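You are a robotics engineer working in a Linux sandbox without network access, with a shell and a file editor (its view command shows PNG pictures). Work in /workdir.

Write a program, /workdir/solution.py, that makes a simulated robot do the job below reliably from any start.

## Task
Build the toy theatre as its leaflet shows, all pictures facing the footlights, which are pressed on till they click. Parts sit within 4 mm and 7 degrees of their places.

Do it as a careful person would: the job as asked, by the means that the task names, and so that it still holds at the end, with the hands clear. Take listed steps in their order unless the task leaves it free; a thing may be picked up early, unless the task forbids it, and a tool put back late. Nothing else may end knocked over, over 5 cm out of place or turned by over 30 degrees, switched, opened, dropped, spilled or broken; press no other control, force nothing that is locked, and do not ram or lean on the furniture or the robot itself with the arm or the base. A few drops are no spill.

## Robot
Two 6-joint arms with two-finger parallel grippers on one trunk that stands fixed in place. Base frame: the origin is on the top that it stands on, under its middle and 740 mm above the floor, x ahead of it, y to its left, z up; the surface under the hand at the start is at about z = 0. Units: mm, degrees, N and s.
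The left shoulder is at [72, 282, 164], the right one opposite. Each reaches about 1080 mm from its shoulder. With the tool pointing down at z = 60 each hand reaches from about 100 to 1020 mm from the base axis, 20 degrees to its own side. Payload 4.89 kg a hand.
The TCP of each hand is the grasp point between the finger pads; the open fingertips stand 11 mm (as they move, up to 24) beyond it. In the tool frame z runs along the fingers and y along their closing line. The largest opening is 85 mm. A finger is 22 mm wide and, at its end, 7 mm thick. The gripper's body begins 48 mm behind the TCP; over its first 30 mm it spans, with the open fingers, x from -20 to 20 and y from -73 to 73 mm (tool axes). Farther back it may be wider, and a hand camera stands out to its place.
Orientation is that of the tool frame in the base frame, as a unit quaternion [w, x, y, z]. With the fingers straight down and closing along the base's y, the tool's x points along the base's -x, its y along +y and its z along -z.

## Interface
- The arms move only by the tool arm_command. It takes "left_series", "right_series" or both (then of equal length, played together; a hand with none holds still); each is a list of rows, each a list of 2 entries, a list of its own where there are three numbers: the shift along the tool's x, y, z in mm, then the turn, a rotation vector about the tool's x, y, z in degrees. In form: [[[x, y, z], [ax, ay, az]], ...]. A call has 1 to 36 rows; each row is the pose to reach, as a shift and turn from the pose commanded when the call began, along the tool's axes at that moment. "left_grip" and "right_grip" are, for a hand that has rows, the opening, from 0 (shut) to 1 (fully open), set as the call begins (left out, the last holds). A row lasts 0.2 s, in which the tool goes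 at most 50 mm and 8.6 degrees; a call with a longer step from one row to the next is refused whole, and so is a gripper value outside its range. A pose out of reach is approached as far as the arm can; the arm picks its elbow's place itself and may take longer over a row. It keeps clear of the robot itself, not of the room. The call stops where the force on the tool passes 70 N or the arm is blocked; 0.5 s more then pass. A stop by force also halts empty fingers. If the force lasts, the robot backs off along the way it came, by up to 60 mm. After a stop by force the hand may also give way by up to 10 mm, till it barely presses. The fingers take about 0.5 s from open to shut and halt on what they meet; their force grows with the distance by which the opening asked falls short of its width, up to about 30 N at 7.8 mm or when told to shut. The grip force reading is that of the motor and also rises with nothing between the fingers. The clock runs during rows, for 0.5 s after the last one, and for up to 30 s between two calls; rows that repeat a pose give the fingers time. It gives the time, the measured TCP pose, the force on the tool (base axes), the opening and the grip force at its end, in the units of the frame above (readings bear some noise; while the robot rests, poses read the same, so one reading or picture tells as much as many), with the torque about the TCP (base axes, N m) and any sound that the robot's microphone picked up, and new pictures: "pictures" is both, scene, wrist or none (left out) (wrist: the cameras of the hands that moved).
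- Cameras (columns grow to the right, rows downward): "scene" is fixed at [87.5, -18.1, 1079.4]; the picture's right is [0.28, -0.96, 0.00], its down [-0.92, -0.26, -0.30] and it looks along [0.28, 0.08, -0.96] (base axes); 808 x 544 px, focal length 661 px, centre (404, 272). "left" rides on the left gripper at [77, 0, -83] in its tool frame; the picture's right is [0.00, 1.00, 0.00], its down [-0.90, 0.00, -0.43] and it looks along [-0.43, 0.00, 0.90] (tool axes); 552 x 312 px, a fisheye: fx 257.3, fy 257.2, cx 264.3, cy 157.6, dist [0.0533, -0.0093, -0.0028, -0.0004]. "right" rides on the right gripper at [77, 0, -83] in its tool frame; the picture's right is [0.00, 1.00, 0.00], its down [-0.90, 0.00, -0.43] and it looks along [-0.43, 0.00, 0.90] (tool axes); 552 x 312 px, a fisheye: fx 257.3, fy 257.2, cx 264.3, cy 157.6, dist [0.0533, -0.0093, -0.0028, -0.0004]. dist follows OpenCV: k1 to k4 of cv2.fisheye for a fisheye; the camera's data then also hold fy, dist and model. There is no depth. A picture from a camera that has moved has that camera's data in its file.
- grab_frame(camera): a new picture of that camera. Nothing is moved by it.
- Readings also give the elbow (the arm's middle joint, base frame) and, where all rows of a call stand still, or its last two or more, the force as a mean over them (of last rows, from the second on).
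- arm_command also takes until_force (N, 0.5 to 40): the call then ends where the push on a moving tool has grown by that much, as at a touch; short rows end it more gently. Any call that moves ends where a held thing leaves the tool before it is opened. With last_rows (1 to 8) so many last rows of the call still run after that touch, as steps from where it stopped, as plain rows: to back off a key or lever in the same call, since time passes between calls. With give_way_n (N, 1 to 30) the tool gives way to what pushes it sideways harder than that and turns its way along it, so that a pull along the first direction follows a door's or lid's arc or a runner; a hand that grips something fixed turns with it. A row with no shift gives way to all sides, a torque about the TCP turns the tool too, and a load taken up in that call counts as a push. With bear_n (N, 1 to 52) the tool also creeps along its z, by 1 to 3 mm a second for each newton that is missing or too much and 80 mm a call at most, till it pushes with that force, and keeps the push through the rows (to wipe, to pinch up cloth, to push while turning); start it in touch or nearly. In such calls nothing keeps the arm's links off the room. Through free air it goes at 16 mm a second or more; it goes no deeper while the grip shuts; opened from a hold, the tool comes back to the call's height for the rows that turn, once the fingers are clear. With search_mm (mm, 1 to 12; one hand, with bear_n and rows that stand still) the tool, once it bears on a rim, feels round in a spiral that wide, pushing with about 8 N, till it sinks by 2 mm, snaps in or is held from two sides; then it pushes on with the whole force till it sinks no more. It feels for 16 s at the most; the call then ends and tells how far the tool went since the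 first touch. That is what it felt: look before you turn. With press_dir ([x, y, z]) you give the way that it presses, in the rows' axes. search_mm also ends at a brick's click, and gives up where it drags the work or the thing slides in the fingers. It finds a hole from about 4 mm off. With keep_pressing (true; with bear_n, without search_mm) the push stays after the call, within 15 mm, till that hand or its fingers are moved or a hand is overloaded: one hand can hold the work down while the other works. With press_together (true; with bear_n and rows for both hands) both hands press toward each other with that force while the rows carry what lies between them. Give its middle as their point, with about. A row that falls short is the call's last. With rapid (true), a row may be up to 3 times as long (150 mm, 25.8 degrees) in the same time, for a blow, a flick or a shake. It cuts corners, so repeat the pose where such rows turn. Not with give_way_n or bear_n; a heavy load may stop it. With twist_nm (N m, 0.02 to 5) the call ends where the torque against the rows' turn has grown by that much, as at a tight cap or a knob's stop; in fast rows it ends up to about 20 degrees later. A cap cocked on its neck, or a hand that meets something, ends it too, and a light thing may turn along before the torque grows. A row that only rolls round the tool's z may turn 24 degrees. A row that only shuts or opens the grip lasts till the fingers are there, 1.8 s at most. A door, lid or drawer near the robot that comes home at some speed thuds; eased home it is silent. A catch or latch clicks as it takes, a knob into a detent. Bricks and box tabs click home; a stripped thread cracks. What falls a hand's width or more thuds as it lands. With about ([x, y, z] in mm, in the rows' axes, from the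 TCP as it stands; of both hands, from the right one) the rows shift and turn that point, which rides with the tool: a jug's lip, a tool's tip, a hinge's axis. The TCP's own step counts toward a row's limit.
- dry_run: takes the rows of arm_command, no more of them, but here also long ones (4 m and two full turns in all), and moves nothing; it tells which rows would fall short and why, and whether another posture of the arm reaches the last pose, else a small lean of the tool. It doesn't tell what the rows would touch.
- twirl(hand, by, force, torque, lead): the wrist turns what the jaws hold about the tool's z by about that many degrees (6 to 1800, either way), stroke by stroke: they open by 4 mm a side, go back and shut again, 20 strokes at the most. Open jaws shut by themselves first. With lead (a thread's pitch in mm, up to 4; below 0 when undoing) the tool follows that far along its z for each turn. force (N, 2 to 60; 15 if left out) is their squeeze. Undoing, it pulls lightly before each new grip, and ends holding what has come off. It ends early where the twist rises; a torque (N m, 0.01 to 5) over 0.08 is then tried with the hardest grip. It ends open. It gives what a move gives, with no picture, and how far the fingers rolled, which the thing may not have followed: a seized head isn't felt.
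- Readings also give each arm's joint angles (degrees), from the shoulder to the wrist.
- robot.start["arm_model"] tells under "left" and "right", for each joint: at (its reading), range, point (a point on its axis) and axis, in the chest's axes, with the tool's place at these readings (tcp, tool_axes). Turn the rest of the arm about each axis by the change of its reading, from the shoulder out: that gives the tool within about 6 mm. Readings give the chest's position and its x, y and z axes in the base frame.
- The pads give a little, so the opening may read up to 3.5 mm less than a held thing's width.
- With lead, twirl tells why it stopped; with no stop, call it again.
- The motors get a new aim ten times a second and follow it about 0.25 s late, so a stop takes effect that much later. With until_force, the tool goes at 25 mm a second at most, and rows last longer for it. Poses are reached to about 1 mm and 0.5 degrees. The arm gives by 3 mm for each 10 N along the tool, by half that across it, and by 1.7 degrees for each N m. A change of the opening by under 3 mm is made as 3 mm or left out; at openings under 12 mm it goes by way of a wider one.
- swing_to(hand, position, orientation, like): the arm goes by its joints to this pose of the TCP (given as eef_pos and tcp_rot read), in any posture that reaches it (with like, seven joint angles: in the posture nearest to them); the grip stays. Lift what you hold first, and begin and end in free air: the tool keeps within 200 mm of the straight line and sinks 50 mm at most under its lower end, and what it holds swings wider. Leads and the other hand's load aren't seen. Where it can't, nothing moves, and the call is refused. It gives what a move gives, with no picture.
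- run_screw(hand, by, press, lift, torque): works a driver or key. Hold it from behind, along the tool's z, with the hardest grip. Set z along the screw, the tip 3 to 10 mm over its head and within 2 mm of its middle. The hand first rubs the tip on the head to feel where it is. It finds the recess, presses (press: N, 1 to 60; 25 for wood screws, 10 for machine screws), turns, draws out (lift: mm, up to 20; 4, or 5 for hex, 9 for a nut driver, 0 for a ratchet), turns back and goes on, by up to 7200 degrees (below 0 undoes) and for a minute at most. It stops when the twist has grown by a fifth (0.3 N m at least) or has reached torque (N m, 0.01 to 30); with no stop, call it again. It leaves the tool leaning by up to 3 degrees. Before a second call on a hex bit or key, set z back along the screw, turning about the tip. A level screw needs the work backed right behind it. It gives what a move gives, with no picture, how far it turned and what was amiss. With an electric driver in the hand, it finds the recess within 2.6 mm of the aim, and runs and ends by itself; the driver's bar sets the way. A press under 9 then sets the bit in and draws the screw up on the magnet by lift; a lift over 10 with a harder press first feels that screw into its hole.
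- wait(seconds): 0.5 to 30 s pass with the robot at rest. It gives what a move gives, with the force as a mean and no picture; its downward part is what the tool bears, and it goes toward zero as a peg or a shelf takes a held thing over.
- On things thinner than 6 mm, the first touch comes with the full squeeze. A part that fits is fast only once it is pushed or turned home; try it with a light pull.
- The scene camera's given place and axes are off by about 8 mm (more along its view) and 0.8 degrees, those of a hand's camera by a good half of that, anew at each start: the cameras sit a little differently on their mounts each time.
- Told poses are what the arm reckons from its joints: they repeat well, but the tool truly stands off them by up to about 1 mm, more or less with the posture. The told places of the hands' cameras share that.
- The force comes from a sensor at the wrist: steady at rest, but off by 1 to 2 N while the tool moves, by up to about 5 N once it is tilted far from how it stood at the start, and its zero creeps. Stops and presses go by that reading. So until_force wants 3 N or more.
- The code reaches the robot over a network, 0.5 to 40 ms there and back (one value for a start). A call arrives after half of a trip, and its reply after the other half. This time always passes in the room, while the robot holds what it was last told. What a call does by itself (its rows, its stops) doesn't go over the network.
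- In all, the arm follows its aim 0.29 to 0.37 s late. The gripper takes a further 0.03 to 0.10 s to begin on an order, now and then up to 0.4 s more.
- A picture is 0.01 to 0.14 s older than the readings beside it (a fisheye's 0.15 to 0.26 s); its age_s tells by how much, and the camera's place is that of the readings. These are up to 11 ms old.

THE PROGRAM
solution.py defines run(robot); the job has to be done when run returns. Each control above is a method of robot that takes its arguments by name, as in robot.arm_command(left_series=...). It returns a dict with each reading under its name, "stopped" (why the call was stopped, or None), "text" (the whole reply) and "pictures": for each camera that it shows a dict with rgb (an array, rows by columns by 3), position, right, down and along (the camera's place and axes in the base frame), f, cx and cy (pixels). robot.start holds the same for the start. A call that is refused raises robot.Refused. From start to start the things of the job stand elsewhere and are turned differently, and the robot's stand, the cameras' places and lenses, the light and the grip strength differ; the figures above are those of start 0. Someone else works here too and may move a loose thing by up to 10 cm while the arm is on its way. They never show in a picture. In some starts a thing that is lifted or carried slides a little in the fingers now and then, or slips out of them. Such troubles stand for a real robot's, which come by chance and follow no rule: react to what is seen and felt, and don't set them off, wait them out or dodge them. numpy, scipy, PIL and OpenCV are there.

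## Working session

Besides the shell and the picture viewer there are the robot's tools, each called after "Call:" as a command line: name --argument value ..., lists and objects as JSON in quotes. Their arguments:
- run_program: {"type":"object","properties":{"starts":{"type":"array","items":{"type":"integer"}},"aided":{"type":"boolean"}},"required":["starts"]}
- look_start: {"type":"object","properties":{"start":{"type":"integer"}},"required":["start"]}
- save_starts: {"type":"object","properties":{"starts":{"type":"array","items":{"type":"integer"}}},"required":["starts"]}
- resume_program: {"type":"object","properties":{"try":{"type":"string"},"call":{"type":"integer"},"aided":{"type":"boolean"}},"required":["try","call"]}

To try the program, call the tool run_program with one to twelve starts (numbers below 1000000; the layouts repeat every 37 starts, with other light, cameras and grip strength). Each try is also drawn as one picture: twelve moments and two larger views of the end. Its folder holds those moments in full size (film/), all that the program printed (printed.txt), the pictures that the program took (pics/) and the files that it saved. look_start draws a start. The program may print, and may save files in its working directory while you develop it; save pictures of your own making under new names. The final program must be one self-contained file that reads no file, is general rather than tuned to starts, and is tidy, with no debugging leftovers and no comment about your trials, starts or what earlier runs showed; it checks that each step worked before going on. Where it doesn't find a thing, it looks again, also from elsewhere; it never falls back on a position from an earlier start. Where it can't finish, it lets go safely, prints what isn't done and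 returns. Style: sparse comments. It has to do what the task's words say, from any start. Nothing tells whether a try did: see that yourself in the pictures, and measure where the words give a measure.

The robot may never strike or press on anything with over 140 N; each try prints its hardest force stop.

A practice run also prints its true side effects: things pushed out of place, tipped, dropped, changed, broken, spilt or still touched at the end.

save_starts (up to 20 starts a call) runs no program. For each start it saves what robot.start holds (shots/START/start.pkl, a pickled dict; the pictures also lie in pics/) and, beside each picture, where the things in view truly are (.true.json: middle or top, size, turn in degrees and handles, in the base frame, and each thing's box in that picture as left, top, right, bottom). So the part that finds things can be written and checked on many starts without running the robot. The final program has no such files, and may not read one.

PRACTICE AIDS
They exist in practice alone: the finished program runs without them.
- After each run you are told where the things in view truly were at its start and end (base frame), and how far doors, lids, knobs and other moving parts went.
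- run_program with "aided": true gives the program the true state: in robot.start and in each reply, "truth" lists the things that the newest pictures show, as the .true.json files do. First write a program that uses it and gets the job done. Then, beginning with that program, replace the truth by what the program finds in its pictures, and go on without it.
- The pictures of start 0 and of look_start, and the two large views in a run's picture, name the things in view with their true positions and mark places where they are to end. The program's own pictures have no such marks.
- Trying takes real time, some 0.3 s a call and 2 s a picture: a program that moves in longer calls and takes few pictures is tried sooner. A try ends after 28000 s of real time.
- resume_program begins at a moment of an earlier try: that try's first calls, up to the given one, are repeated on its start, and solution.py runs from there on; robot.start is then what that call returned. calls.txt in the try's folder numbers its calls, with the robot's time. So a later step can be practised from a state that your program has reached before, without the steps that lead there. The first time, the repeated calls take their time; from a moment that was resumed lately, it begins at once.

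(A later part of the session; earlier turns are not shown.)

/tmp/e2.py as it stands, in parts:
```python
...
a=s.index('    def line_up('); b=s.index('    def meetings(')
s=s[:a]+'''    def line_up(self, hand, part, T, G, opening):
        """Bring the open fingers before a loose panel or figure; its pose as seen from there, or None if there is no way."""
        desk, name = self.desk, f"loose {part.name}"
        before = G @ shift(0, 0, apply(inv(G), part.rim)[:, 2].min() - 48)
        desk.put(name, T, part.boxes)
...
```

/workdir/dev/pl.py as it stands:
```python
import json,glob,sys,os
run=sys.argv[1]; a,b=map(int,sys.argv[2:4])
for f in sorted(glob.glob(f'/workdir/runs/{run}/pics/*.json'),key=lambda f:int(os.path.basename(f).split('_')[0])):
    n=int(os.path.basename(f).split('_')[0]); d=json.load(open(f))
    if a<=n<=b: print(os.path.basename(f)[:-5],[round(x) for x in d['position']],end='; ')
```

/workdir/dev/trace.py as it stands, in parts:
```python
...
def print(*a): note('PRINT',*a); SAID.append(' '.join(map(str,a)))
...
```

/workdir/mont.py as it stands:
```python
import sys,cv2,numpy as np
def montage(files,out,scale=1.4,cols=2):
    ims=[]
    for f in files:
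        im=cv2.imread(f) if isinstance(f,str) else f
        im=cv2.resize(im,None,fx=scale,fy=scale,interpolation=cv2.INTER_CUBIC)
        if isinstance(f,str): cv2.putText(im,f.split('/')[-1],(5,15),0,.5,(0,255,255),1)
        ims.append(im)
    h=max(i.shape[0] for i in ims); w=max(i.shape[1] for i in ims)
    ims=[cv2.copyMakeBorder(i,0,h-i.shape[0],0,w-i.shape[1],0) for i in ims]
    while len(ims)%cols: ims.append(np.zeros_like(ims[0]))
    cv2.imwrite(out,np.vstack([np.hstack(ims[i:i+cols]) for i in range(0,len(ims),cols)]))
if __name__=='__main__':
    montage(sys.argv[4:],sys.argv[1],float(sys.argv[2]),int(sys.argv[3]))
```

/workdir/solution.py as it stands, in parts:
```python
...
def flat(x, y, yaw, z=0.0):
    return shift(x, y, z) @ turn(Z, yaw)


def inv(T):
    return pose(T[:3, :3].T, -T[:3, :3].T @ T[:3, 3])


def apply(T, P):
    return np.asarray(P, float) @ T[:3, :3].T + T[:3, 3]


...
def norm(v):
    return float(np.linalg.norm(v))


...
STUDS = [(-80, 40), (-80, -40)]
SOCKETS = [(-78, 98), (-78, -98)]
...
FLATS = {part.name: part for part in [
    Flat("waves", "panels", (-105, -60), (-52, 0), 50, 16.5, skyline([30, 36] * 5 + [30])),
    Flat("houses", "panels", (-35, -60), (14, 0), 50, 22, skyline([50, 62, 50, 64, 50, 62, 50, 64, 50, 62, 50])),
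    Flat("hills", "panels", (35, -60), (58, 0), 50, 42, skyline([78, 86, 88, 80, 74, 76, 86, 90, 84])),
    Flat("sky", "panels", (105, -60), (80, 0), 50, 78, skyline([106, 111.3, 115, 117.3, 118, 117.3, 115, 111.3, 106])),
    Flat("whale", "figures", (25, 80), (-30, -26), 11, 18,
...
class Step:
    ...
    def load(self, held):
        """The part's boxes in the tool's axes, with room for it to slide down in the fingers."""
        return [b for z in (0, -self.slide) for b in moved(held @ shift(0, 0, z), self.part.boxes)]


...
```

Call:
run_program --starts '[140]'

```text
start 140: the program ran to its end; ended at 906 s after 525 calls; force stops 0; side effects: none; picture: runs/050_start140/film.png
truly, at the start (base frame, mm): theatre stage middle [291.0, 134.0, 14.0], turned -99.0 degrees; waves panel middle [238.0, 375.0, 27.0], turned -90.0 degrees; sailing boat figure middle [353.0, -199.0, 44.0], turned -89.0 degrees; whale figure middle [350.0, -100.0, 37.0], turned -89.0 degrees; lighthouse figure middle [421.0, -138.0, 58.0], turned -89.0 degrees; houses panel middle [308.0, 375.0, 41.0], turned -90.0 degrees; fir tree figure middle [423.0, -208.0, 59.0], turned -89.0 degrees; clock tower figure middle [419.0, -68.0, 60.0], turned -89.0 degrees; hills panel middle [378.0, 376.0, 54.0], turned -90.0 degrees; sky panel middle [450.0, 376.0, 68.0], turned -90.0 degrees; pillar middle [355.0, -294.0, 77.0], turned -89.0 degrees; finial middle [424.0, 624.0, 16.0], turned -163.0 degrees; pillar middle [425.0, -292.0, 77.0], turned -89.0 degrees; finial middle [216.0, 547.0, 25.0], turned 155.0 degrees; theatre header middle [251.0, -218.0, 30.0], turned 99.0 degrees; footlight middle [115.0, 244.0, 9.0], turned -88.0 degrees
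truly, at the end (base frame, mm): theatre stage middle [293.0, 134.0, 14.0], turned -99.0 degrees; waves panel middle [242.0, 143.0, 25.0], turned -99.0 degrees; sailing boat figure middle [270.0, 178.0, 42.0], turned -99.0 degrees; whale figure middle [259.0, 113.0, 35.0], turned -99.0 degrees; lighthouse figure middle [275.0, 73.0, 56.0], turned -99.0 degrees; houses panel middle [307.0, 132.0, 39.0], turned -99.0 degrees; fir tree figure middle [338.0, 187.0, 57.0], turned -99.0 degrees; clock tower figure middle [330.0, 134.0, 58.0], turned -99.0 degrees; hills panel middle [353.0, 125.0, 52.0], turned -99.0 degrees; sky panel middle [372.0, 121.0, 66.0], turned -99.0 degrees; pillar middle [231.0, 243.0, 75.0], turned -99.0 degrees; finial middle [201.0, 49.0, 148.0], turned 99.0 degrees; pillar middle [201.0, 50.0, 75.0], turned -99.0 degrees; finial middle [231.0, 243.0, 148.0], turned -49.0 degrees; theatre header middle [216.0, 146.0, 146.0], turned -99.0 degrees; footlight middle [220.0, 186.0, 29.0], turned -142.0 degrees
footlight 1: in place
footlight 2: in place
waves: in place
whale: in place
boat: in place
houses: in place
lighthouse: in place
hills: in place
clock tower: in place
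fir tree: in place
sky: in place
pillar 1: in place
pillar 2: in place
header: in place
finial 1: in place
finial 2: in place
The theatre is built.
```

```bash
cd /workdir; python dev/pl.py 048_start141 385 470
```

```text
385_left [504, 357, 253]; 387_left [504, 358, 253]; 394_left [449, 118, 332]; 396_left [409, 119, 239]; 406_left [409, 119, 253]; 408_left [293, 41, 264]; 412_right [416, -458, 272]; 414_right [416, -457, 272]; 421_right [291, 66, 350]; 424_right [251, 66, 242]; 431_right [251, 65, 270]; 433_right [484, -457, 272]; 435_right [486, -456, 272]; 443_right [450, -321, 368]; 445_right [324, -245, 320]; 447_right [451, -118, 320]; 450_right [450, -372, 320]; 452_right [364, -328, 287]; 454_right [481, -212, 286]; 456_right [477, -255, 283]; 463_right [212, -53, 369]; 466_right [171, -52, 242]; 
```

Call:
run_program --starts '[143,144,145,146,147,148,149,150,151,152]'

```text
start 143: the program ran to its end; ended at 801 s after 433 calls; force stops 0; side effects: none; picture: runs/051_start143/film.png
truly, at the start (base frame, mm): theatre stage middle [322.0, 24.0, 14.0], turned -91.0 degrees; waves panel middle [291.0, 279.0, 27.0], turned -90.0 degrees; sailing boat figure middle [401.0, -299.0, 44.0], turned -86.0 degrees; whale figure middle [394.0, -199.0, 37.0], turned -86.0 degrees; lighthouse figure middle [467.0, -233.0, 58.0], turned -86.0 degrees; houses panel middle [361.0, 279.0, 41.0], turned -90.0 degrees; fir tree figure middle [472.0, -303.0, 59.0], turned -86.0 degrees; clock tower figure middle [461.0, -164.0, 60.0], turned -86.0 degrees; hills panel middle [431.0, 279.0, 54.0], turned -90.0 degrees; sky panel middle [503.0, 279.0, 68.0], turned -90.0 degrees; pillar middle [409.0, -393.0, 77.0], turned -86.0 degrees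; finial middle [395.0, 205.0, 25.0], turned -151.0 degrees; pillar middle [479.0, -388.0, 77.0], turned -86.0 degrees; finial middle [328.0, 496.0, 25.0], turned -144.0 degrees; theatre header middle [219.0, -188.0, 29.0], turned 43.0 degrees; footlight middle [184.0, 346.0, 9.0], turned -152.0 degrees
truly, at the end (base frame, mm): theatre stage middle [321.0, 23.0, 14.0], turned -91.0 degrees; waves panel middle [269.0, 23.0, 25.0], turned -91.0 degrees; sailing boat figure middle [292.0, 63.0, 42.0], turned -91.0 degrees; whale figure middle [291.0, -4.0, 35.0], turned -91.0 degrees; lighthouse figure middle [315.0, -41.0, 56.0], turned -91.0 degrees; houses panel middle [337.0, 23.0, 39.0], turned -91.0 degrees; fir tree figure middle [360.0, 82.0, 57.0], turned -91.0 degrees; clock tower figure middle [357.0, 28.0, 58.0], turned -91.0 degrees; hills panel middle [381.0, 22.0, 52.0], turned -91.0 degrees; sky panel middle [404.0, 22.0, 66.0], turned -91.0 degrees; pillar middle [244.0, 121.0, 75.0], turned -90.0 degrees; finial middle [244.0, 121.0, 148.0], turned 28.0 degrees; pillar middle [242.0, -75.0, 75.0], turned -91.0 degrees; finial middle [242.0, -75.0, 148.0], turned 125.0 degrees; theatre header middle [243.0, 23.0, 146.0], turned -91.0 degrees; footlight middle [242.0, 63.0, 29.0], turned -75.0 degrees
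footlight 1: in place
footlight 2: in place
waves: in place
whale: in place
boat: in place
houses: in place
lighthouse: in place
hills: in place
clock tower: in place
fir tree: in place
sky: in place
pillar 1: in place
pillar 2: in place
header: in place
finial 1: in place
finial 2: in place
The theatre is built.

start 144: the program ran to its end; ended at 885 s after 488 calls; force stops 0; side effects: none; picture: runs/051_start144/film.png
truly, at the start (base frame, mm): theatre stage middle [336.0, 34.0, 14.0], turned -90.0 degrees; waves panel middle [291.0, 279.0, 27.0], turned -90.0 degrees; sailing boat figure middle [418.0, -279.0, 44.0], turned -90.0 degrees; whale figure middle [418.0, -179.0, 37.0], turned -90.0 degrees; lighthouse figure middle [488.0, -219.0, 58.0], turned -90.0 degrees; houses panel middle [361.0, 279.0, 41.0], turned -90.0 degrees; fir tree figure middle [488.0, -289.0, 59.0], turned -90.0 degrees; clock tower figure middle [489.0, -149.0, 60.0], turned -90.0 degrees; hills panel middle [431.0, 279.0, 54.0], turned -90.0 degrees; sky panel middle [503.0, 279.0, 68.0], turned -90.0 degrees; pillar middle [418.0, -374.0, 77.0], turned -90.0 degrees; finial middle [240.0, 322.0, 8.0], turned -89.0 degrees; pillar middle [488.0, -374.0, 77.0], turned -90.0 degrees; finial middle [573.0, 465.0, 16.0], turned -72.0 degrees; theatre header middle [256.0, -262.0, 30.0], turned 80.0 degrees; footlight middle [245.0, 223.0, 8.0], turned -73.0 degrees
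truly, at the end (base frame, mm): theatre stage middle [335.0, 34.0, 14.0], turned -90.0 degrees; waves panel middle [283.0, 34.0, 25.0], turned -90.0 degrees; sailing boat figure middle [305.0, 74.0, 42.0], turned -90.0 degrees; whale figure middle [305.0, 8.0, 35.0], turned -90.0 degrees; lighthouse figure middle [327.0, -30.0, 56.0], turned -90.0 degrees; houses panel middle [349.0, 34.0, 39.0], turned -90.0 degrees; fir tree figure middle [371.0, 94.0, 57.0], turned -90.0 degrees; clock tower figure middle [371.0, 39.0, 58.0], turned -90.0 degrees; hills panel middle [395.0, 34.0, 52.0], turned -90.0 degrees; sky panel middle [415.0, 34.0, 66.0], turned -90.0 degrees; pillar middle [257.0, 132.0, 75.0], turned -90.0 degrees; finial middle [257.0, -63.0, 148.0], turned 45.0 degrees; pillar middle [257.0, -64.0, 75.0], turned -90.0 degrees; finial middle [257.0, 131.0, 148.0], turned -161.0 degrees; theatre header middle [256.0, 33.0, 146.0], turned -90.0 degrees; footlight middle [255.0, 74.0, 29.0], turned 171.0 degrees
footlight 1: in place
footlight 2: in place
waves: in place
whale: in place
boat: in place
houses: in place
lighthouse: in place
hills: in place
clock tower: in place
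fir tree: in place
sky: in place
pillar 1: in place
pillar 2: in place
header: in place
finial 1: in place
finial 2: in place
The theatre is built.

start 145: the program ran to its end; ended at 777 s after 429 calls; force stops 0; side effects: none; picture: runs/051_start145/film.png
truly, at the start (base frame, mm): theatre stage middle [336.0, 33.0, 14.0], turned -88.0 degrees; waves panel middle [291.0, 279.0, 27.0], turned -90.0 degrees; sailing boat figure middle [404.0, -299.0, 44.0], turned -95.0 degrees; whale figure middle [412.0, -200.0, 37.0], turned -95.0 degrees; lighthouse figure middle [479.0, -245.0, 58.0], turned -95.0 degrees; houses panel middle [361.0, 279.0, 41.0], turned -90.0 degrees; fir tree figure middle [473.0, -315.0, 59.0], turned -95.0 degrees; clock tower figure middle [484.0, -175.0, 60.0], turned -95.0 degrees; hills panel middle [431.0, 279.0, 54.0], turned -90.0 degrees; sky panel middle [503.0, 279.0, 68.0], turned -90.0 degrees; pillar middle [396.0, -394.0, 77.0], turned -95.0 degrees; finial middle [455.0, 485.0, 25.0], turned -29.0 degrees; pillar middle [466.0, -399.0, 77.0], turned -95.0 degrees; finial middle [497.0, 167.0, 16.0], turned 124.0 degrees; theatre header middle [239.0, -186.0, 29.0], turned 3.0 degrees; footlight middle [328.0, 470.0, 18.0], turned 96.0 degrees
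truly, at the end (base frame, mm): theatre stage middle [336.0, 33.0, 14.0], turned -88.0 degrees; waves panel middle [284.0, 31.0, 25.0], turned -87.0 degrees; sailing boat figure middle [304.0, 71.0, 42.0], turned -88.0 degrees; whale figure middle [307.0, 5.0, 35.0], turned -88.0 degrees; lighthouse figure middle [333.0, -31.0, 56.0], turned -88.0 degrees; houses panel middle [349.0, 34.0, 39.0], turned -88.0 degrees; fir tree figure middle [371.0, 94.0, 57.0], turned -88.0 degrees; clock tower figure middle [373.0, 40.0, 58.0], turned -88.0 degrees; hills panel middle [396.0, 35.0, 52.0], turned -88.0 degrees; sky panel middle [415.0, 35.0, 66.0], turned -88.0 degrees; pillar middle [254.0, 127.0, 75.0], turned -87.0 degrees; finial middle [261.0, -70.0, 148.0], turned -116.0 degrees; pillar middle [262.0, -69.0, 75.0], turned -88.0 degrees; finial middle [253.0, 127.0, 148.0], turned -53.0 degrees; theatre header middle [257.0, 29.0, 146.0], turned -88.0 degrees; footlight middle [254.0, 69.0, 29.0], turned 9.0 degrees
footlight 1: in place
footlight 2: in place
waves: in place
whale: in place
boat: in place
houses: in place
lighthouse: in place
hills: in place
clock tower: in place
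fir tree: in place
sky: in place
pillar 1: in place
pillar 2: in place
header: in place
finial 1: in place
finial 2: in place
The theatre is built.

start 146: the program ran to its end; ended at 981 s after 537 calls; force stops 0; side effects: none; picture: runs/051_start146/film.png
truly, at the start (base frame, mm): theatre stage middle [331.0, -12.0, 14.0], turned -90.0 degrees; waves panel middle [291.0, 229.0, 27.0], turned -90.0 degrees; sailing boat figure middle [407.0, -339.0, 44.0], turned -94.0 degrees; whale figure middle [413.0, -240.0, 37.0], turned -94.0 degrees; lighthouse figure middle [480.0, -284.0, 58.0], turned -94.0 degrees; houses panel middle [361.0, 229.0, 41.0], turned -90.0 degrees; fir tree figure middle [476.0, -354.0, 59.0], turned -94.0 degrees; clock tower figure middle [485.0, -214.0, 60.0], turned -94.0 degrees; hills panel middle [431.0, 229.0, 54.0], turned -90.0 degrees; sky panel middle [503.0, 229.0, 68.0], turned -90.0 degrees; pillar middle [400.0, -434.0, 77.0], turned -94.0 degrees; finial middle [279.0, 382.0, 25.0], turned -167.0 degrees; pillar middle [470.0, -439.0, 77.0], turned -94.0 degrees; finial middle [487.0, 31.0, 16.0], turned -57.0 degrees; theatre header middle [336.0, -342.0, 30.0], turned -99.0 degrees; footlight middle [210.0, 434.0, 9.0], turned -88.0 degrees
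truly, at the end (base frame, mm): theatre stage middle [333.0, -10.0, 14.0], turned -90.0 degrees; waves panel middle [281.0, -10.0, 25.0], turned -90.0 degrees; sailing boat figure middle [301.0, 30.0, 42.0], turned -90.0 degrees; whale figure middle [304.0, -37.0, 35.0], turned -90.0 degrees; lighthouse figure middle [325.0, -74.0, 56.0], turned -90.0 degrees; houses panel middle [348.0, -10.0, 39.0], turned -90.0 degrees; fir tree figure middle [371.0, 50.0, 57.0], turned -90.0 degrees; clock tower figure middle [368.0, -5.0, 58.0], turned -90.0 degrees; hills panel middle [391.0, -10.0, 52.0], turned -90.0 degrees; sky panel middle [416.0, -10.0, 66.0], turned -90.0 degrees; pillar middle [255.0, 88.0, 75.0], turned -90.0 degrees; finial middle [255.0, -108.0, 148.0], turned -17.0 degrees; pillar middle [255.0, -108.0, 75.0], turned -90.0 degrees; finial middle [255.0, 88.0, 148.0], turned 138.0 degrees; theatre header middle [255.0, -11.0, 146.0], turned -90.0 degrees; footlight middle [253.0, 30.0, 29.0], turned -178.0 degrees
footlight 1: in place
footlight 2: in place
waves: in place
whale: in place
boat: in place
houses: in place
lighthouse: in place
hills: in place
clock tower: in place
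fir tree: in place
sky: in place
pillar 1: in place
pillar 2: in place
header: in place
finial 1: the fingers meet something on the way down
finial 1: in place
finial 2: in place
The theatre is built.

start 147: the program ran to its end; ended at 866 s after 524 calls; force stops 0; side effects: none; picture: runs/051_start147/film.png
truly, at the start (base frame, mm): theatre stage middle [352.0, 129.0, 14.0], turned -90.0 degrees; waves panel middle [291.0, 379.0, 27.0], turned -90.0 degrees; sailing boat figure middle [383.0, -197.0, 44.0], turned -92.0 degrees; whale figure middle [386.0, -98.0, 37.0], turned -92.0 degrees; lighthouse figure middle [455.0, -139.0, 58.0], turned -92.0 degrees; houses panel middle [361.0, 379.0, 41.0], turned -90.0 degrees; fir tree figure middle [452.0, -209.0, 59.0], turned -92.0 degrees; clock tower figure middle [457.0, -69.0, 60.0], turned -92.0 degrees; hills panel middle [431.0, 379.0, 54.0], turned -90.0 degrees; sky panel middle [503.0, 379.0, 68.0], turned -90.0 degrees; pillar middle [380.0, -292.0, 77.0], turned -92.0 degrees; finial middle [476.0, 615.0, 8.0], turned 10.0 degrees; pillar middle [450.0, -294.0, 77.0], turned -92.0 degrees; finial middle [287.0, 534.0, 25.0], turned -28.0 degrees; theatre header middle [261.0, -153.0, 30.0], turned 87.0 degrees; footlight middle [195.0, 223.0, 9.0], turned -112.0 degrees
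truly, at the end (base frame, mm): theatre stage middle [352.0, 130.0, 14.0], turned -90.0 degrees; waves panel middle [300.0, 131.0, 25.0], turned -90.0 degrees; sailing boat figure middle [322.0, 170.0, 42.0], turned -90.0 degrees; whale figure middle [321.0, 104.0, 35.0], turned -90.0 degrees; lighthouse figure middle [343.0, 66.0, 56.0], turned -90.0 degrees; houses panel middle [366.0, 130.0, 39.0], turned -90.0 degrees; fir tree figure middle [387.0, 190.0, 57.0], turned -90.0 degrees; clock tower figure middle [390.0, 135.0, 58.0], turned -90.0 degrees; hills panel middle [412.0, 130.0, 52.0], turned -90.0 degrees; sky panel middle [434.0, 130.0, 66.0], turned -90.0 degrees; pillar middle [274.0, 228.0, 75.0], turned -90.0 degrees; finial middle [273.0, 31.0, 148.0], turned 100.0 degrees; pillar middle [273.0, 32.0, 75.0], turned -90.0 degrees; finial middle [273.0, 228.0, 148.0], turned -117.0 degrees; theatre header middle [274.0, 130.0, 146.0], turned -90.0 degrees; footlight middle [272.0, 90.0, 29.0], turned -113.0 degrees
footlight 1: in place
footlight 2: in place
waves: in place
whale: in place
boat: in place
houses: in place
lighthouse: in place
hills: in place
clock tower: in place
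fir tree: in place
sky: in place
pillar 1: in place
pillar 2: in place
header: in place
finial 1: in place
finial 2: in place
The theatre is built.

start 148: the program ran to its end; ended at 928 s after 502 calls; force stops 0; side effects: none; picture: runs/051_start148/film.png
truly, at the start (base frame, mm): theatre stage middle [336.0, 134.0, 14.0], turned -90.0 degrees; waves panel middle [291.0, 379.0, 27.0], turned -90.0 degrees; sailing boat figure middle [417.0, -190.0, 44.0], turned -89.0 degrees; whale figure middle [415.0, -90.0, 37.0], turned -89.0 degrees; lighthouse figure middle [486.0, -128.0, 58.0], turned -89.0 degrees; houses panel middle [361.0, 379.0, 41.0], turned -90.0 degrees; fir tree figure middle [487.0, -198.0, 59.0], turned -89.0 degrees; clock tower figure middle [484.0, -58.0, 60.0], turned -89.0 degrees; hills panel middle [431.0, 379.0, 54.0], turned -90.0 degrees; sky panel middle [503.0, 379.0, 68.0], turned -90.0 degrees; pillar middle [419.0, -285.0, 77.0], turned -89.0 degrees; finial middle [263.0, 430.0, 25.0], turned -16.0 degrees; pillar middle [489.0, -283.0, 77.0], turned -89.0 degrees; finial middle [159.0, 480.0, 16.0], turned -86.0 degrees; theatre header middle [224.0, -16.0, 28.0], turned -3.0 degrees; footlight middle [314.0, 254.0, 9.0], turned 158.0 degrees
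truly, at the end (base frame, mm): theatre stage middle [347.0, 137.0, 14.0], turned -91.0 degrees; waves panel middle [295.0, 138.0, 25.0], turned -91.0 degrees; sailing boat figure middle [318.0, 178.0, 42.0], turned -91.0 degrees; whale figure middle [318.0, 111.0, 35.0], turned -91.0 degrees; lighthouse figure middle [338.0, 74.0, 56.0], turned -91.0 degrees; houses panel middle [361.0, 136.0, 39.0], turned -91.0 degrees; fir tree figure middle [385.0, 197.0, 57.0], turned -91.0 degrees; clock tower figure middle [386.0, 141.0, 58.0], turned -91.0 degrees; hills panel middle [407.0, 136.0, 52.0], turned -91.0 degrees; sky panel middle [428.0, 136.0, 66.0], turned -91.0 degrees; pillar middle [271.0, 236.0, 75.0], turned -91.0 degrees; finial middle [268.0, 41.0, 148.0], turned -92.0 degrees; pillar middle [268.0, 41.0, 75.0], turned -91.0 degrees; finial middle [271.0, 236.0, 148.0], turned -162.0 degrees; theatre header middle [270.0, 138.0, 146.0], turned -91.0 degrees; footlight middle [268.0, 178.0, 29.0], turned 170.0 degrees
footlight 1: in place
footlight 2: in place
waves: in place
whale: in place
boat: in place
houses: in place
lighthouse: in place
hills: in place
clock tower: in place
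fir tree: in place
sky: in place
pillar 1: in place
pillar 2: in place
header: in place
finial 1: in place
finial 2: in place
The theatre is built.

start 149: the program ran to its end; ended at 876 s after 478 calls; force stops 0; side effects: none; picture: runs/051_start149/film.png
truly, at the start (base frame, mm): theatre stage middle [314.0, 40.0, 14.0], turned -87.0 degrees; waves panel middle [291.0, 279.0, 27.0], turned -90.0 degrees; sailing boat figure middle [390.0, -295.0, 44.0], turned -87.0 degrees; whale figure middle [385.0, -195.0, 37.0], turned -87.0 degrees; lighthouse figure middle [457.0, -231.0, 58.0], turned -87.0 degrees; houses panel middle [361.0, 279.0, 41.0], turned -90.0 degrees; fir tree figure middle [460.0, -301.0, 59.0], turned -87.0 degrees; clock tower figure middle [453.0, -161.0, 60.0], turned -87.0 degrees; hills panel middle [431.0, 279.0, 54.0], turned -90.0 degrees; sky panel middle [503.0, 279.0, 68.0], turned -90.0 degrees; pillar middle [395.0, -389.0, 77.0], turned -87.0 degrees; finial middle [196.0, 348.0, 16.0], turned -18.0 degrees; pillar middle [465.0, -386.0, 77.0], turned -87.0 degrees; finial middle [262.0, 462.0, 25.0], turned -48.0 degrees; theatre header middle [252.0, -135.0, 30.0], turned 13.0 degrees; footlight middle [441.0, 510.0, 8.0], turned 154.0 degrees
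truly, at the end (base frame, mm): theatre stage middle [313.0, 40.0, 14.0], turned -87.0 degrees; waves panel middle [261.0, 37.0, 25.0], turned -87.0 degrees; sailing boat figure middle [281.0, 79.0, 42.0], turned -87.0 degrees; whale figure middle [285.0, 12.0, 35.0], turned -87.0 degrees; lighthouse figure middle [309.0, -24.0, 56.0], turned -87.0 degrees; houses panel middle [327.0, 41.0, 39.0], turned -87.0 degrees; fir tree figure middle [349.0, 102.0, 57.0], turned -87.0 degrees; clock tower figure middle [348.0, 47.0, 58.0], turned -87.0 degrees; hills panel middle [373.0, 43.0, 52.0], turned -87.0 degrees; sky panel middle [392.0, 45.0, 66.0], turned -87.0 degrees; pillar middle [230.0, 134.0, 75.0], turned -87.0 degrees; finial middle [230.0, 134.0, 148.0], turned 134.0 degrees; pillar middle [241.0, -62.0, 75.0], turned -87.0 degrees; finial middle [240.0, -63.0, 148.0], turned 17.0 degrees; theatre header middle [235.0, 36.0, 146.0], turned -87.0 degrees; footlight middle [231.0, 76.0, 29.0], turned 87.0 degrees
footlight 1: in place
footlight 2: in place
waves: in place
whale: in place
boat: in place
houses: in place
lighthouse: in place
hills: in place
clock tower: in place
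fir tree: in place
sky: in place
pillar 1: in place
pillar 2: in place
header: in place
finial 1: in place
finial 2: in place
The theatre is built.

start 150: the program ran to its end; ended at 925 s after 483 calls; force stops 0; side effects: none; picture: runs/051_start150/film.png
truly, at the start (base frame, mm): theatre stage middle [355.0, -6.0, 14.0], turned -92.0 degrees; waves panel middle [291.0, 229.0, 27.0], turned -90.0 degrees; sailing boat figure middle [394.0, -341.0, 44.0], turned -86.0 degrees; whale figure middle [387.0, -242.0, 37.0], turned -86.0 degrees; lighthouse figure middle [460.0, -276.0, 58.0], turned -86.0 degrees; houses panel middle [361.0, 229.0, 41.0], turned -90.0 degrees; fir tree figure middle [465.0, -346.0, 59.0], turned -86.0 degrees; clock tower figure middle [455.0, -207.0, 60.0], turned -86.0 degrees; hills panel middle [431.0, 229.0, 54.0], turned -90.0 degrees; sky panel middle [503.0, 229.0, 68.0], turned -90.0 degrees; pillar middle [401.0, -436.0, 77.0], turned -86.0 degrees; finial middle [508.0, 62.0, 16.0], turned 34.0 degrees; pillar middle [470.0, -431.0, 77.0], turned -86.0 degrees; finial middle [240.0, 244.0, 8.0], turned -89.0 degrees; theatre header middle [194.0, -229.0, 28.0], turned -156.0 degrees; footlight middle [577.0, 376.0, 9.0], turned 121.0 degrees
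truly, at the end (base frame, mm): theatre stage middle [362.0, -5.0, 14.0], turned -93.0 degrees; waves panel middle [309.0, -2.0, 25.0], turned -93.0 degrees; sailing boat figure middle [335.0, 37.0, 42.0], turned -93.0 degrees; whale figure middle [331.0, -30.0, 35.0], turned -93.0 degrees; lighthouse figure middle [351.0, -68.0, 56.0], turned -93.0 degrees; houses panel middle [377.0, -6.0, 39.0], turned -93.0 degrees; fir tree figure middle [400.0, 53.0, 57.0], turned -93.0 degrees; clock tower figure middle [398.0, -2.0, 58.0], turned -93.0 degrees; hills panel middle [421.0, -8.0, 52.0], turned -93.0 degrees; sky panel middle [442.0, -9.0, 66.0], turned -93.0 degrees; pillar middle [289.0, 97.0, 75.0], turned -93.0 degrees; finial middle [289.0, 97.0, 148.0], turned 161.0 degrees; pillar middle [279.0, -99.0, 75.0], turned -93.0 degrees; finial middle [279.0, -98.0, 148.0], turned 158.0 degrees; theatre header middle [284.0, -1.0, 146.0], turned -93.0 degrees; footlight middle [284.0, 39.0, 29.0], turned 27.0 degrees
footlight 1: in place
footlight 2: in place
waves: in place
whale: in place
boat: in place
houses: in place
lighthouse: in place
hills: in place
clock tower: in place
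fir tree: in place
sky: in place
pillar 1: in place
pillar 2: in place
header: in place
finial 1: in place
finial 2: in place
The theatre is built.

start 151: the program ran to its end; ended at 959 s after 518 calls; force stops 0; side effects: none; picture: runs/051_start151/film.png
truly, at the start (base frame, mm): theatre stage middle [358.0, 44.0, 14.0], turned -94.0 degrees; waves panel middle [291.0, 279.0, 27.0], turned -90.0 degrees; sailing boat figure middle [403.0, -293.0, 44.0], turned -88.0 degrees; whale figure middle [400.0, -194.0, 37.0], turned -88.0 degrees; lighthouse figure middle [472.0, -231.0, 58.0], turned -88.0 degrees; houses panel middle [361.0, 279.0, 41.0], turned -90.0 degrees; fir tree figure middle [474.0, -301.0, 59.0], turned -88.0 degrees; clock tower figure middle [469.0, -161.0, 60.0], turned -88.0 degrees; hills panel middle [431.0, 279.0, 54.0], turned -90.0 degrees; sky panel middle [503.0, 279.0, 68.0], turned -90.0 degrees; pillar middle [406.0, -388.0, 77.0], turned -88.0 degrees; finial middle [203.0, 356.0, 16.0], turned -9.0 degrees; pillar middle [476.0, -386.0, 77.0], turned -88.0 degrees; finial middle [222.0, 475.0, 16.0], turned 34.0 degrees; theatre header middle [277.0, -220.0, 30.0], turned -33.0 degrees; footlight middle [154.0, 324.0, 9.0], turned 163.0 degrees
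truly, at the end (base frame, mm): theatre stage middle [360.0, 42.0, 14.0], turned -94.0 degrees; waves panel middle [309.0, 46.0, 25.0], turned -94.0 degrees; sailing boat figure middle [333.0, 84.0, 42.0], turned -94.0 degrees; whale figure middle [329.0, 19.0, 35.0], turned -94.0 degrees; lighthouse figure middle [348.0, -21.0, 56.0], turned -94.0 degrees; houses panel middle [374.0, 41.0, 39.0], turned -94.0 degrees; fir tree figure middle [398.0, 99.0, 57.0], turned -94.0 degrees; clock tower figure middle [397.0, 45.0, 58.0], turned -94.0 degrees; hills panel middle [420.0, 38.0, 52.0], turned -94.0 degrees; sky panel middle [440.0, 37.0, 66.0], turned -94.0 degrees; pillar middle [289.0, 145.0, 75.0], turned -94.0 degrees; finial middle [289.0, 145.0, 148.0], turned 155.0 degrees; pillar middle [276.0, -50.0, 75.0], turned -94.0 degrees; finial middle [276.0, -49.0, 148.0], turned 95.0 degrees; theatre header middle [283.0, 48.0, 146.0], turned -94.0 degrees; footlight middle [283.0, 88.0, 29.0], turned -67.0 degrees
footlight 1: in place
footlight 2: it does not go home
footlight 2: in place
waves: in place
whale: in place
boat: in place
houses: in place
lighthouse: in place
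hills: in place
clock tower: in place
fir tree: in place
sky: in place
pillar 1: in place
pillar 2: in place
header: in place
finial 1: it has slipped out of the left hand
finial 1: in place
finial 2: in place
The theatre is built.

start 152: the program ran to its end; ended at 889 s after 489 calls; force stops 0; side effects: none; picture: runs/051_start152/film.png
truly, at the start (base frame, mm): theatre stage middle [349.0, 118.0, 14.0], turned -89.0 degrees; waves panel middle [291.0, 379.0, 27.0], turned -90.0 degrees; sailing boat figure middle [421.0, -191.0, 44.0], turned -90.0 degrees; whale figure middle [421.0, -91.0, 37.0], turned -90.0 degrees; lighthouse figure middle [491.0, -131.0, 58.0], turned -90.0 degrees; houses panel middle [361.0, 379.0, 41.0], turned -90.0 degrees; fir tree figure middle [491.0, -201.0, 59.0], turned -90.0 degrees; clock tower figure middle [491.0, -61.0, 60.0], turned -90.0 degrees; hills panel middle [432.0, 379.0, 54.0], turned -90.0 degrees; sky panel middle [503.0, 379.0, 68.0], turned -90.0 degrees; pillar middle [421.0, -286.0, 77.0], turned -90.0 degrees; finial middle [466.0, 211.0, 8.0], turned 7.0 degrees; pillar middle [491.0, -286.0, 77.0], turned -90.0 degrees; finial middle [185.0, 473.0, 16.0], turned -166.0 degrees; theatre header middle [679.0, -203.0, 21.0], turned -98.0 degrees; footlight middle [180.0, 183.0, 9.0], turned -4.0 degrees
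truly, at the end (base frame, mm): theatre stage middle [350.0, 119.0, 14.0], turned -89.0 degrees; waves panel middle [298.0, 118.0, 25.0], turned -89.0 degrees; sailing boat figure middle [319.0, 159.0, 42.0], turned -89.0 degrees; whale figure middle [322.0, 92.0, 35.0], turned -89.0 degrees; lighthouse figure middle [343.0, 55.0, 56.0], turned -89.0 degrees; houses panel middle [364.0, 119.0, 39.0], turned -89.0 degrees; fir tree figure middle [385.0, 179.0, 57.0], turned -89.0 degrees; clock tower figure middle [385.0, 125.0, 58.0], turned -89.0 degrees; hills panel middle [410.0, 120.0, 52.0], turned -89.0 degrees; sky panel middle [428.0, 120.0, 66.0], turned -89.0 degrees; pillar middle [271.0, 216.0, 75.0], turned -89.0 degrees; finial middle [273.0, 21.0, 148.0], turned 81.0 degrees; pillar middle [273.0, 20.0, 75.0], turned -89.0 degrees; finial middle [271.0, 216.0, 148.0], turned -15.0 degrees; theatre header middle [273.0, 118.0, 146.0], turned -89.0 degrees; footlight middle [271.0, 78.0, 29.0], turned -93.0 degrees
footlight 1: in place
footlight 2: in place
waves: in place
whale: in place
boat: in place
houses: in place
lighthouse: in place
hills: in place
clock tower: in place
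fir tree: in place
sky: in place
pillar 1: in place
pillar 2: in place
header: in place
finial 1: in place
finial 2: in place
The theatre is built.
```

```bash
cd /workdir; cat > tmp/meas.py <<'E'
exec(open('/workdir/dev/load.py').read())
# stage x y yaw | waves boat whale lighthouse houses fir clock hills sky | pillars | finials | header | footlight
D={143:"321 23 -91 269 23 292 63 291 -4 315 -41 337 23 360 82 357 28 381 22 404 22 244 121 242 -75 244 121 242 -75 243 23 242 63",
144:"335 34 -90 283 34 305 74 305 8 327 -30 349 34 371 94 371 39 395 34 415 34 257 132 257 -64 257 131 257 -63 256 33 255 74",
145:"336 33 -88 284 31 304 71 307 5 333 -31 349 34 371 94 373 40 396 35 415 35 254 127 262 -69 253 127 261 -70 257 29 254 69",
146:"333 -10 -90 281 -10 301 30 304 -37 325 -74 348 -10 371 50 368 -5 391 -10 416 -10 255 88 255 -108 255 88 255 -108 255 -11 253 30",
147:"352 130 -90 300 131 322 170 321 104 343 66 366 130 387 190 390 135 412 130 434 130 274 228 273 32 273 228 273 31 274 130 272 90",
148:"347 137 -91 295 138 318 178 318 111 338 74 361 136 385 197 386 141 407 136 428 136 271 236 268 41 271 236 268 41 270 138 268 178",
149:"313 40 -87 261 37 281 79 285 12 309 -24 327 41 349 102 348 47 373 43 392 45 230 134 241 -62 230 134 240 -63 235 36 231 76",
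150:"362 -5 -93 309 -2 335 37 331 -30 351 -68 377 -6 400 53 398 -2 421 -8 442 -9 289 97 279 -99 289 97 279 -98 284 -1 284 39",
151:"360 42 -94 309 46 333 84 329 19 348 -21 374 41 398 99 397 45 420 38 440 37 289 145 276 -50 289 145 276 -49 283 48 283 88",
152:"350 119 -89 298 118 319 159 322 92 343 55 364 119 385 179 385 125 410 120 428 120 271 216 273 20 271 216 273 21 273 118 271 78"}
names=["waves","boat","whale","lighthouse","houses","fir tree","clock tower","hills","sky"]
S=sorted(SOCKETS,key=lambda p:-p[1])
want=[FLATS[n].slot for n in names]+S+S+[(S[0][0],0)]
for s,t in D.items():
    v=np.array(t.split(),float); T=flat(v[0],v[1],v[2]+90); P=apply(inv(T),np.c_[v[3:].reshape(-1,2),np.zeros(15)])[:,:2]
    e=[norm(p-w) for p,w in zip(P,want)]+[min(norm(P[-1]-w) for w in STUDS)]
    print(s,'worst %.1f'%max(e),(names+['p','p','f','f','h','fl'])[int(np.argmax(e))],np.round(e,1))
E
python tmp/meas.py; python - <<'E'
import cv2,numpy as np,glob,os
ims=[]
for s in range(143,153):
    f=sorted(glob.glob(f'/workdir/runs/051_start{s}/pics/*.png'),key=lambda f:int(os.path.basename(f).split('_')[0]))[-1]
    ims.append(cv2.putText(cv2.imread(f),str(s),(5,25),0,.8,(0,255,255),2))
ims+=[0*ims[0]]*2
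cv2.imwrite('/workdir/tmp/a.png',np.vstack([np.hstack(ims[k:k+3]) for k in range(0,12,3)]))
E
ls runs/051_start151/film; cmp solution.py runs/051_start151/solution.py && echo same; grep -nE 'open\(|pickle|/workdir|truth|TODO|debug' solution.py; grep -nE '^\s*#|  # ' solution.py; python -m pyflakes solution.py 2>&1 | head
```

```text
143 worst 3.1 lighthouse [0.9 0.6 1.6 3.1 2.  2.  0.6 2.  3.  1.5 1.5 1.5 1.5 1.4 1.4]
144 worst 2.0 hills [0.  0.  0.  0.  0.  0.  0.  2.  0.  0.  0.  1.  1.  1.4 0. ]
145 worst 2.8 lighthouse [0.2 1.1 1.  2.8 1.1 1.1 1.4 2.  1.2 1.4 1.4 2.  2.4 1.7 1.4]
146 worst 3.0 sky [0.  2.  1.4 0.  1.  2.  1.  0.  3.  0.  0.  0.  0.  1.  0. ]
147 worst 2.0 clock tower [1.  0.  1.  1.  0.  1.  2.  2.  2.  0.  1.  1.  1.4 0.  0. ]
148 worst 2.9 clock tower [0.1 0.6 1.5 0.9 0.8 1.2 2.9 2.  1.1 0.4 0.9 0.4 0.9 1.1 0.5]
149 worst 3.2 fir tree [0.3 0.6 0.8 0.7 0.3 3.2 0.7 2.1 1.2 0.2 0.8 0.2 1.1 0.1 0.2]
150 worst 1.1 waves [1.1 1.  0.7 0.6 1.1 1.1 0.2 1.1 0.2 0.2 0.2 0.2 0.8 0.1 0.2]
151 worst 2.1 hills [0.9 0.1 1.1 0.5 0.  2.1 0.9 2.1 0.6 0.2 0.7 0.2 1.5 1.  0.5]
152 worst 2.0 sky [0.1 0.6 1.6 0.2 0.2 0.6 1.  2.  2.  0.8 0.8 0.8 1.5 1.1 0.5]
00_0s.png
01_42s.png
02_87s.png
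03_112s.png
04_160s.png
05_227s.png
06_321s.png
07_450s.png
08_620s.png
09_732s.png
10_857s.png
11_959s.png
same
12:# ---------------------------------------------------------------- geometry
13:# Poses are 4x4 matrices, lengths mm, angles degrees.
144:# ---------------------------------------------------------------- arms
345:# ---------------------------------------------------------------- boxes and edges
481:# ---------------------------------------------------------------- the kit
482:# Each thing's own axes: x to the back, y to the left, z up; pictures face -x. A part's origin is under its foot.
594:# ---------------------------------------------------------------- keeping clear
783:# ---------------------------------------------------------------- measuring
835:# ---------------------------------------------------------------- finding things on the desk
1173:# ---------------------------------------------------------------- the desk
1662:# ---------------------------------------------------------------- grasps
1802:# ---------------------------------------------------------------- the job
2044:            # The fingertips feel for what it lies on. They advance as they shut, and are to keep touching that.
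2234:                # A touch on the rim tells how far the part has slid; a firm one also sets it straight in the fingers.
python3.13: No module named pyflakes
```

View /workdir/tmp/a.png

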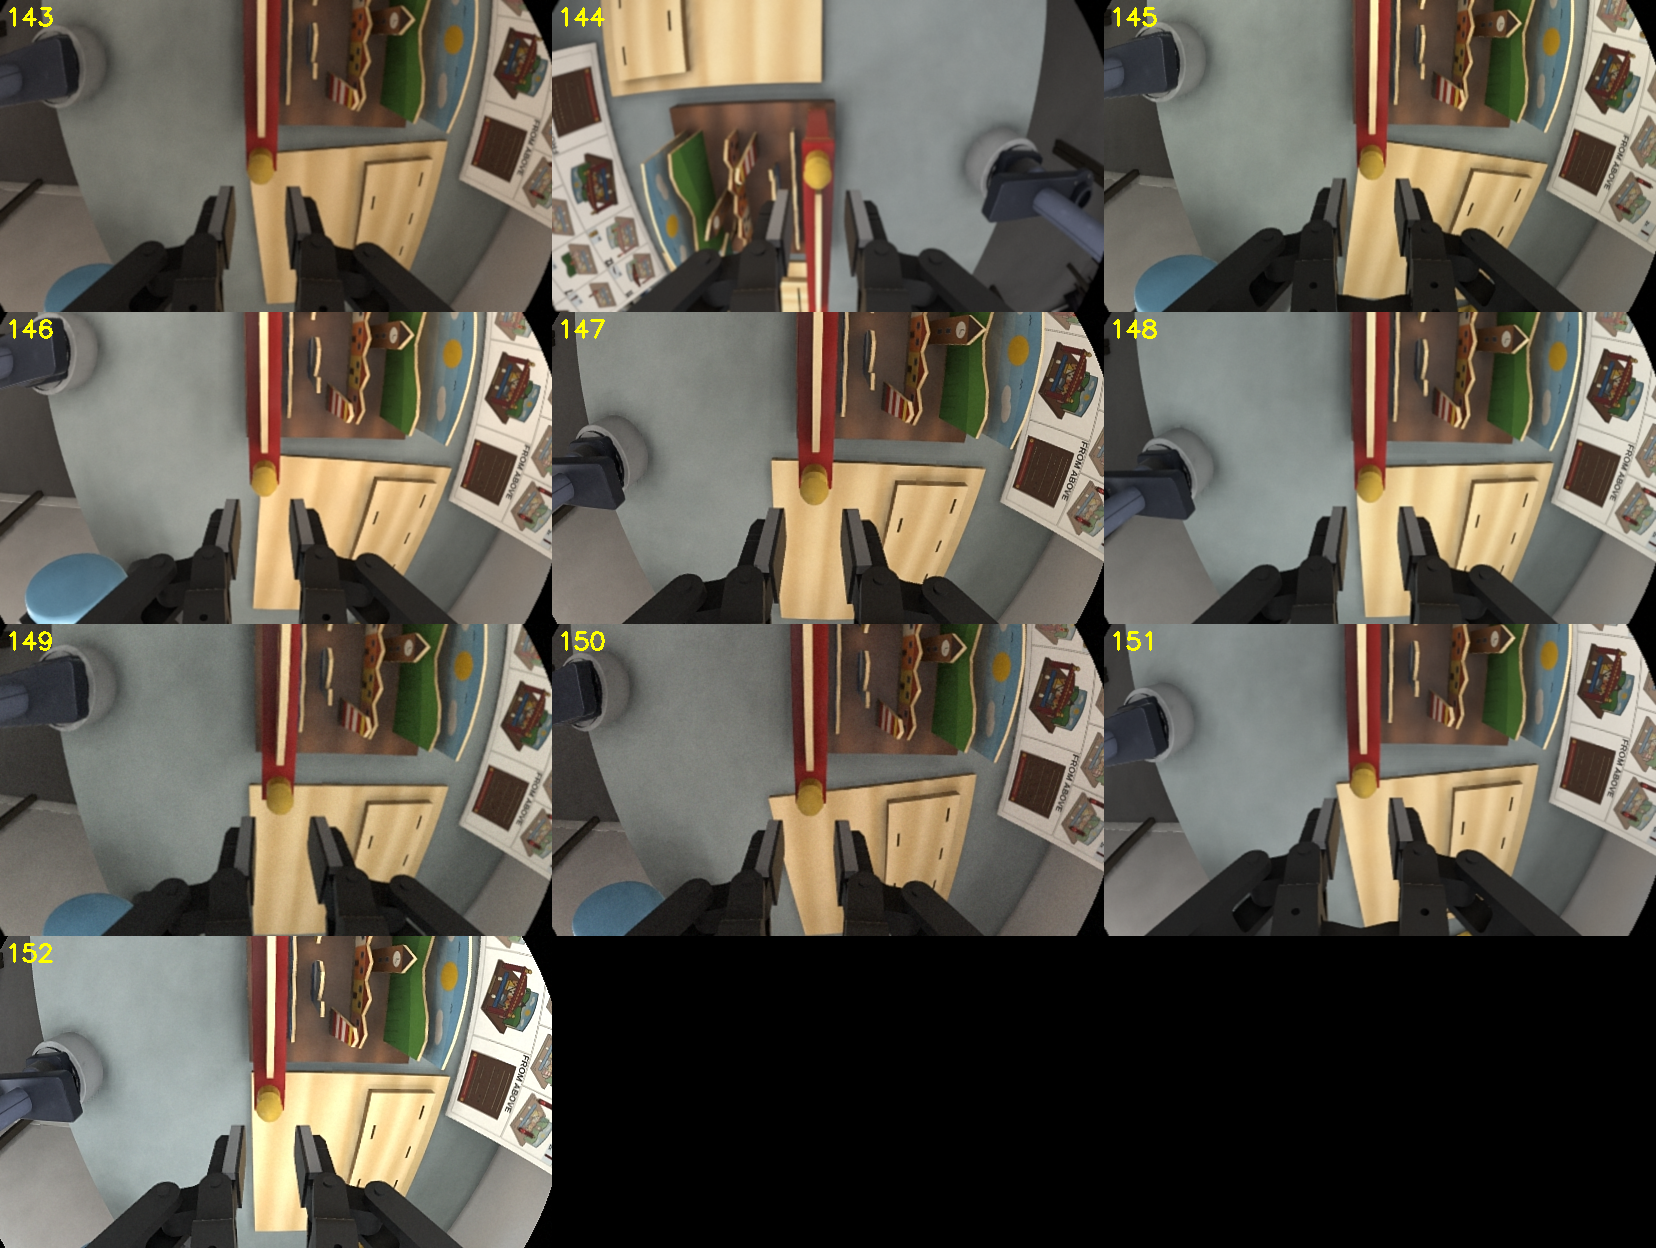

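View /workdir/runs/051_start151/film.png

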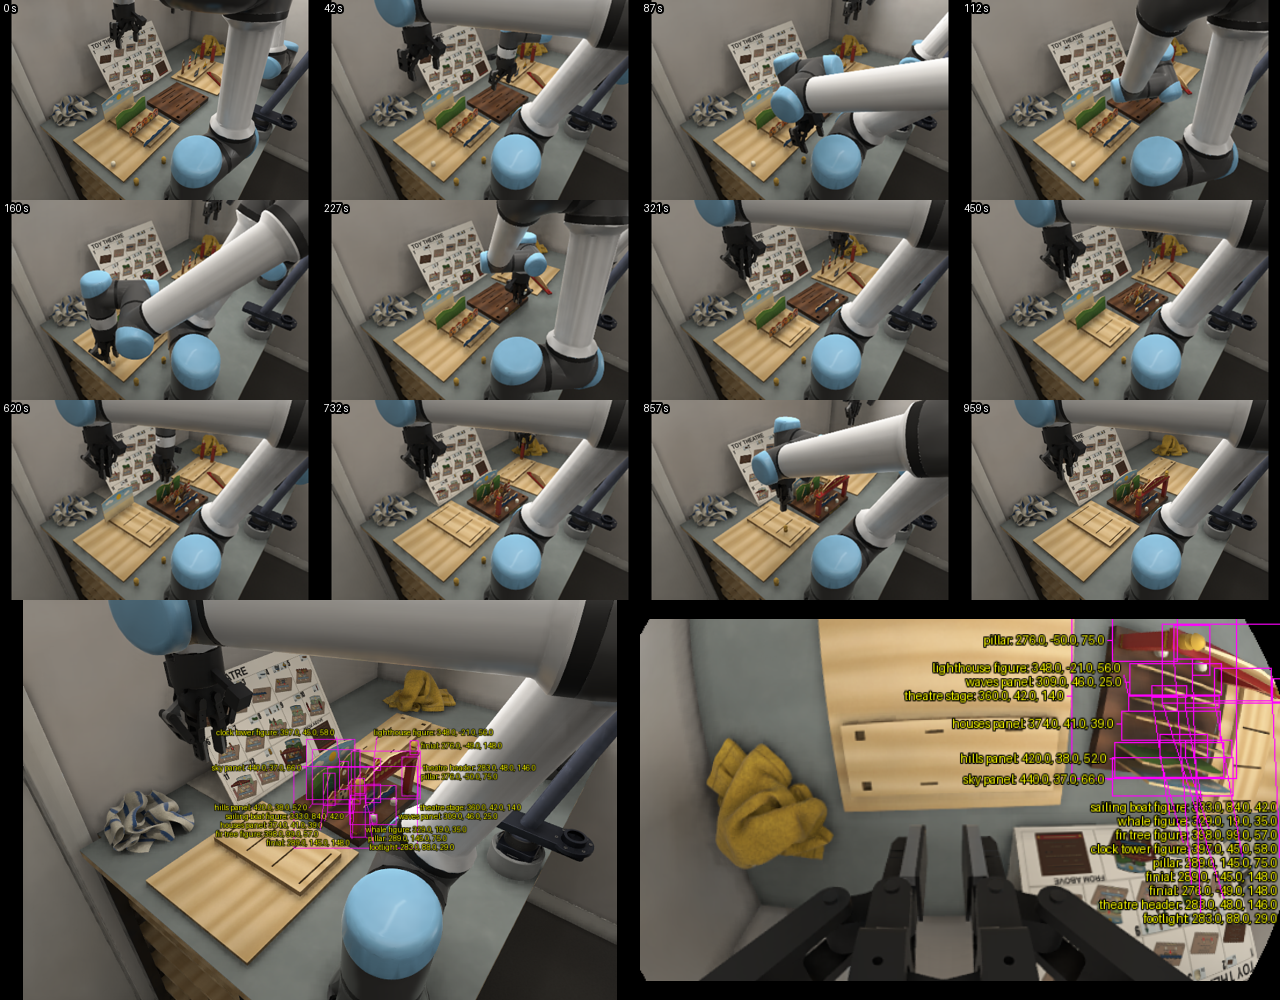

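```bash
cd /workdir; cat > tmp/fl.py <<'E'
import cv2,numpy as np,glob,os,json
ST={143:(321,23),144:(335,34),145:(336,33),146:(333,-10),147:(352,130),148:(347,137),149:(313,40),150:(362,-5),151:(360,42),152:(350,119)}
ims=[]
for s,(x,y) in ST.items():
    best=None
    for f in sorted(glob.glob(f'/workdir/runs/051_start{s}/pics/*.json'),key=lambda f:int(os.path.basename(f).split('_')[0])):
        d=json.load(open(f))
        if 'scene' in f: continue
        R=np.array([d['right'],d['down'],d['along']]); v=R@(np.array([x-70,y,25])-d['position']); r=np.hypot(*v[:2]); th=np.arctan2(r,v[2])
        u=np.array([d['cx'],d['cy']])+d['f']*th*v[:2]/r
        if 130<u[0]<420 and 30<u[1]<150 and np.linalg.norm(v)<270 and d['position'][0]<x-45 and int(os.path.basename(f).split('_')[0])<420: best=f
    ims.append(cv2.putText(cv2.imread(best[:-4]+'png'),f'{s} '+os.path.basename(best)[:-5],(5,300),0,.6,(0,255,255),2))
ims+=[0*ims[0]]*2
cv2.imwrite('/workdir/tmp/a.png',np.vstack([np.hstack(ims[k:k+3]) for k in range(0,12,3)]))
E
python tmp/fl.py; cp solution.py tmp/solution_051.py
```

```text
(no output)
```

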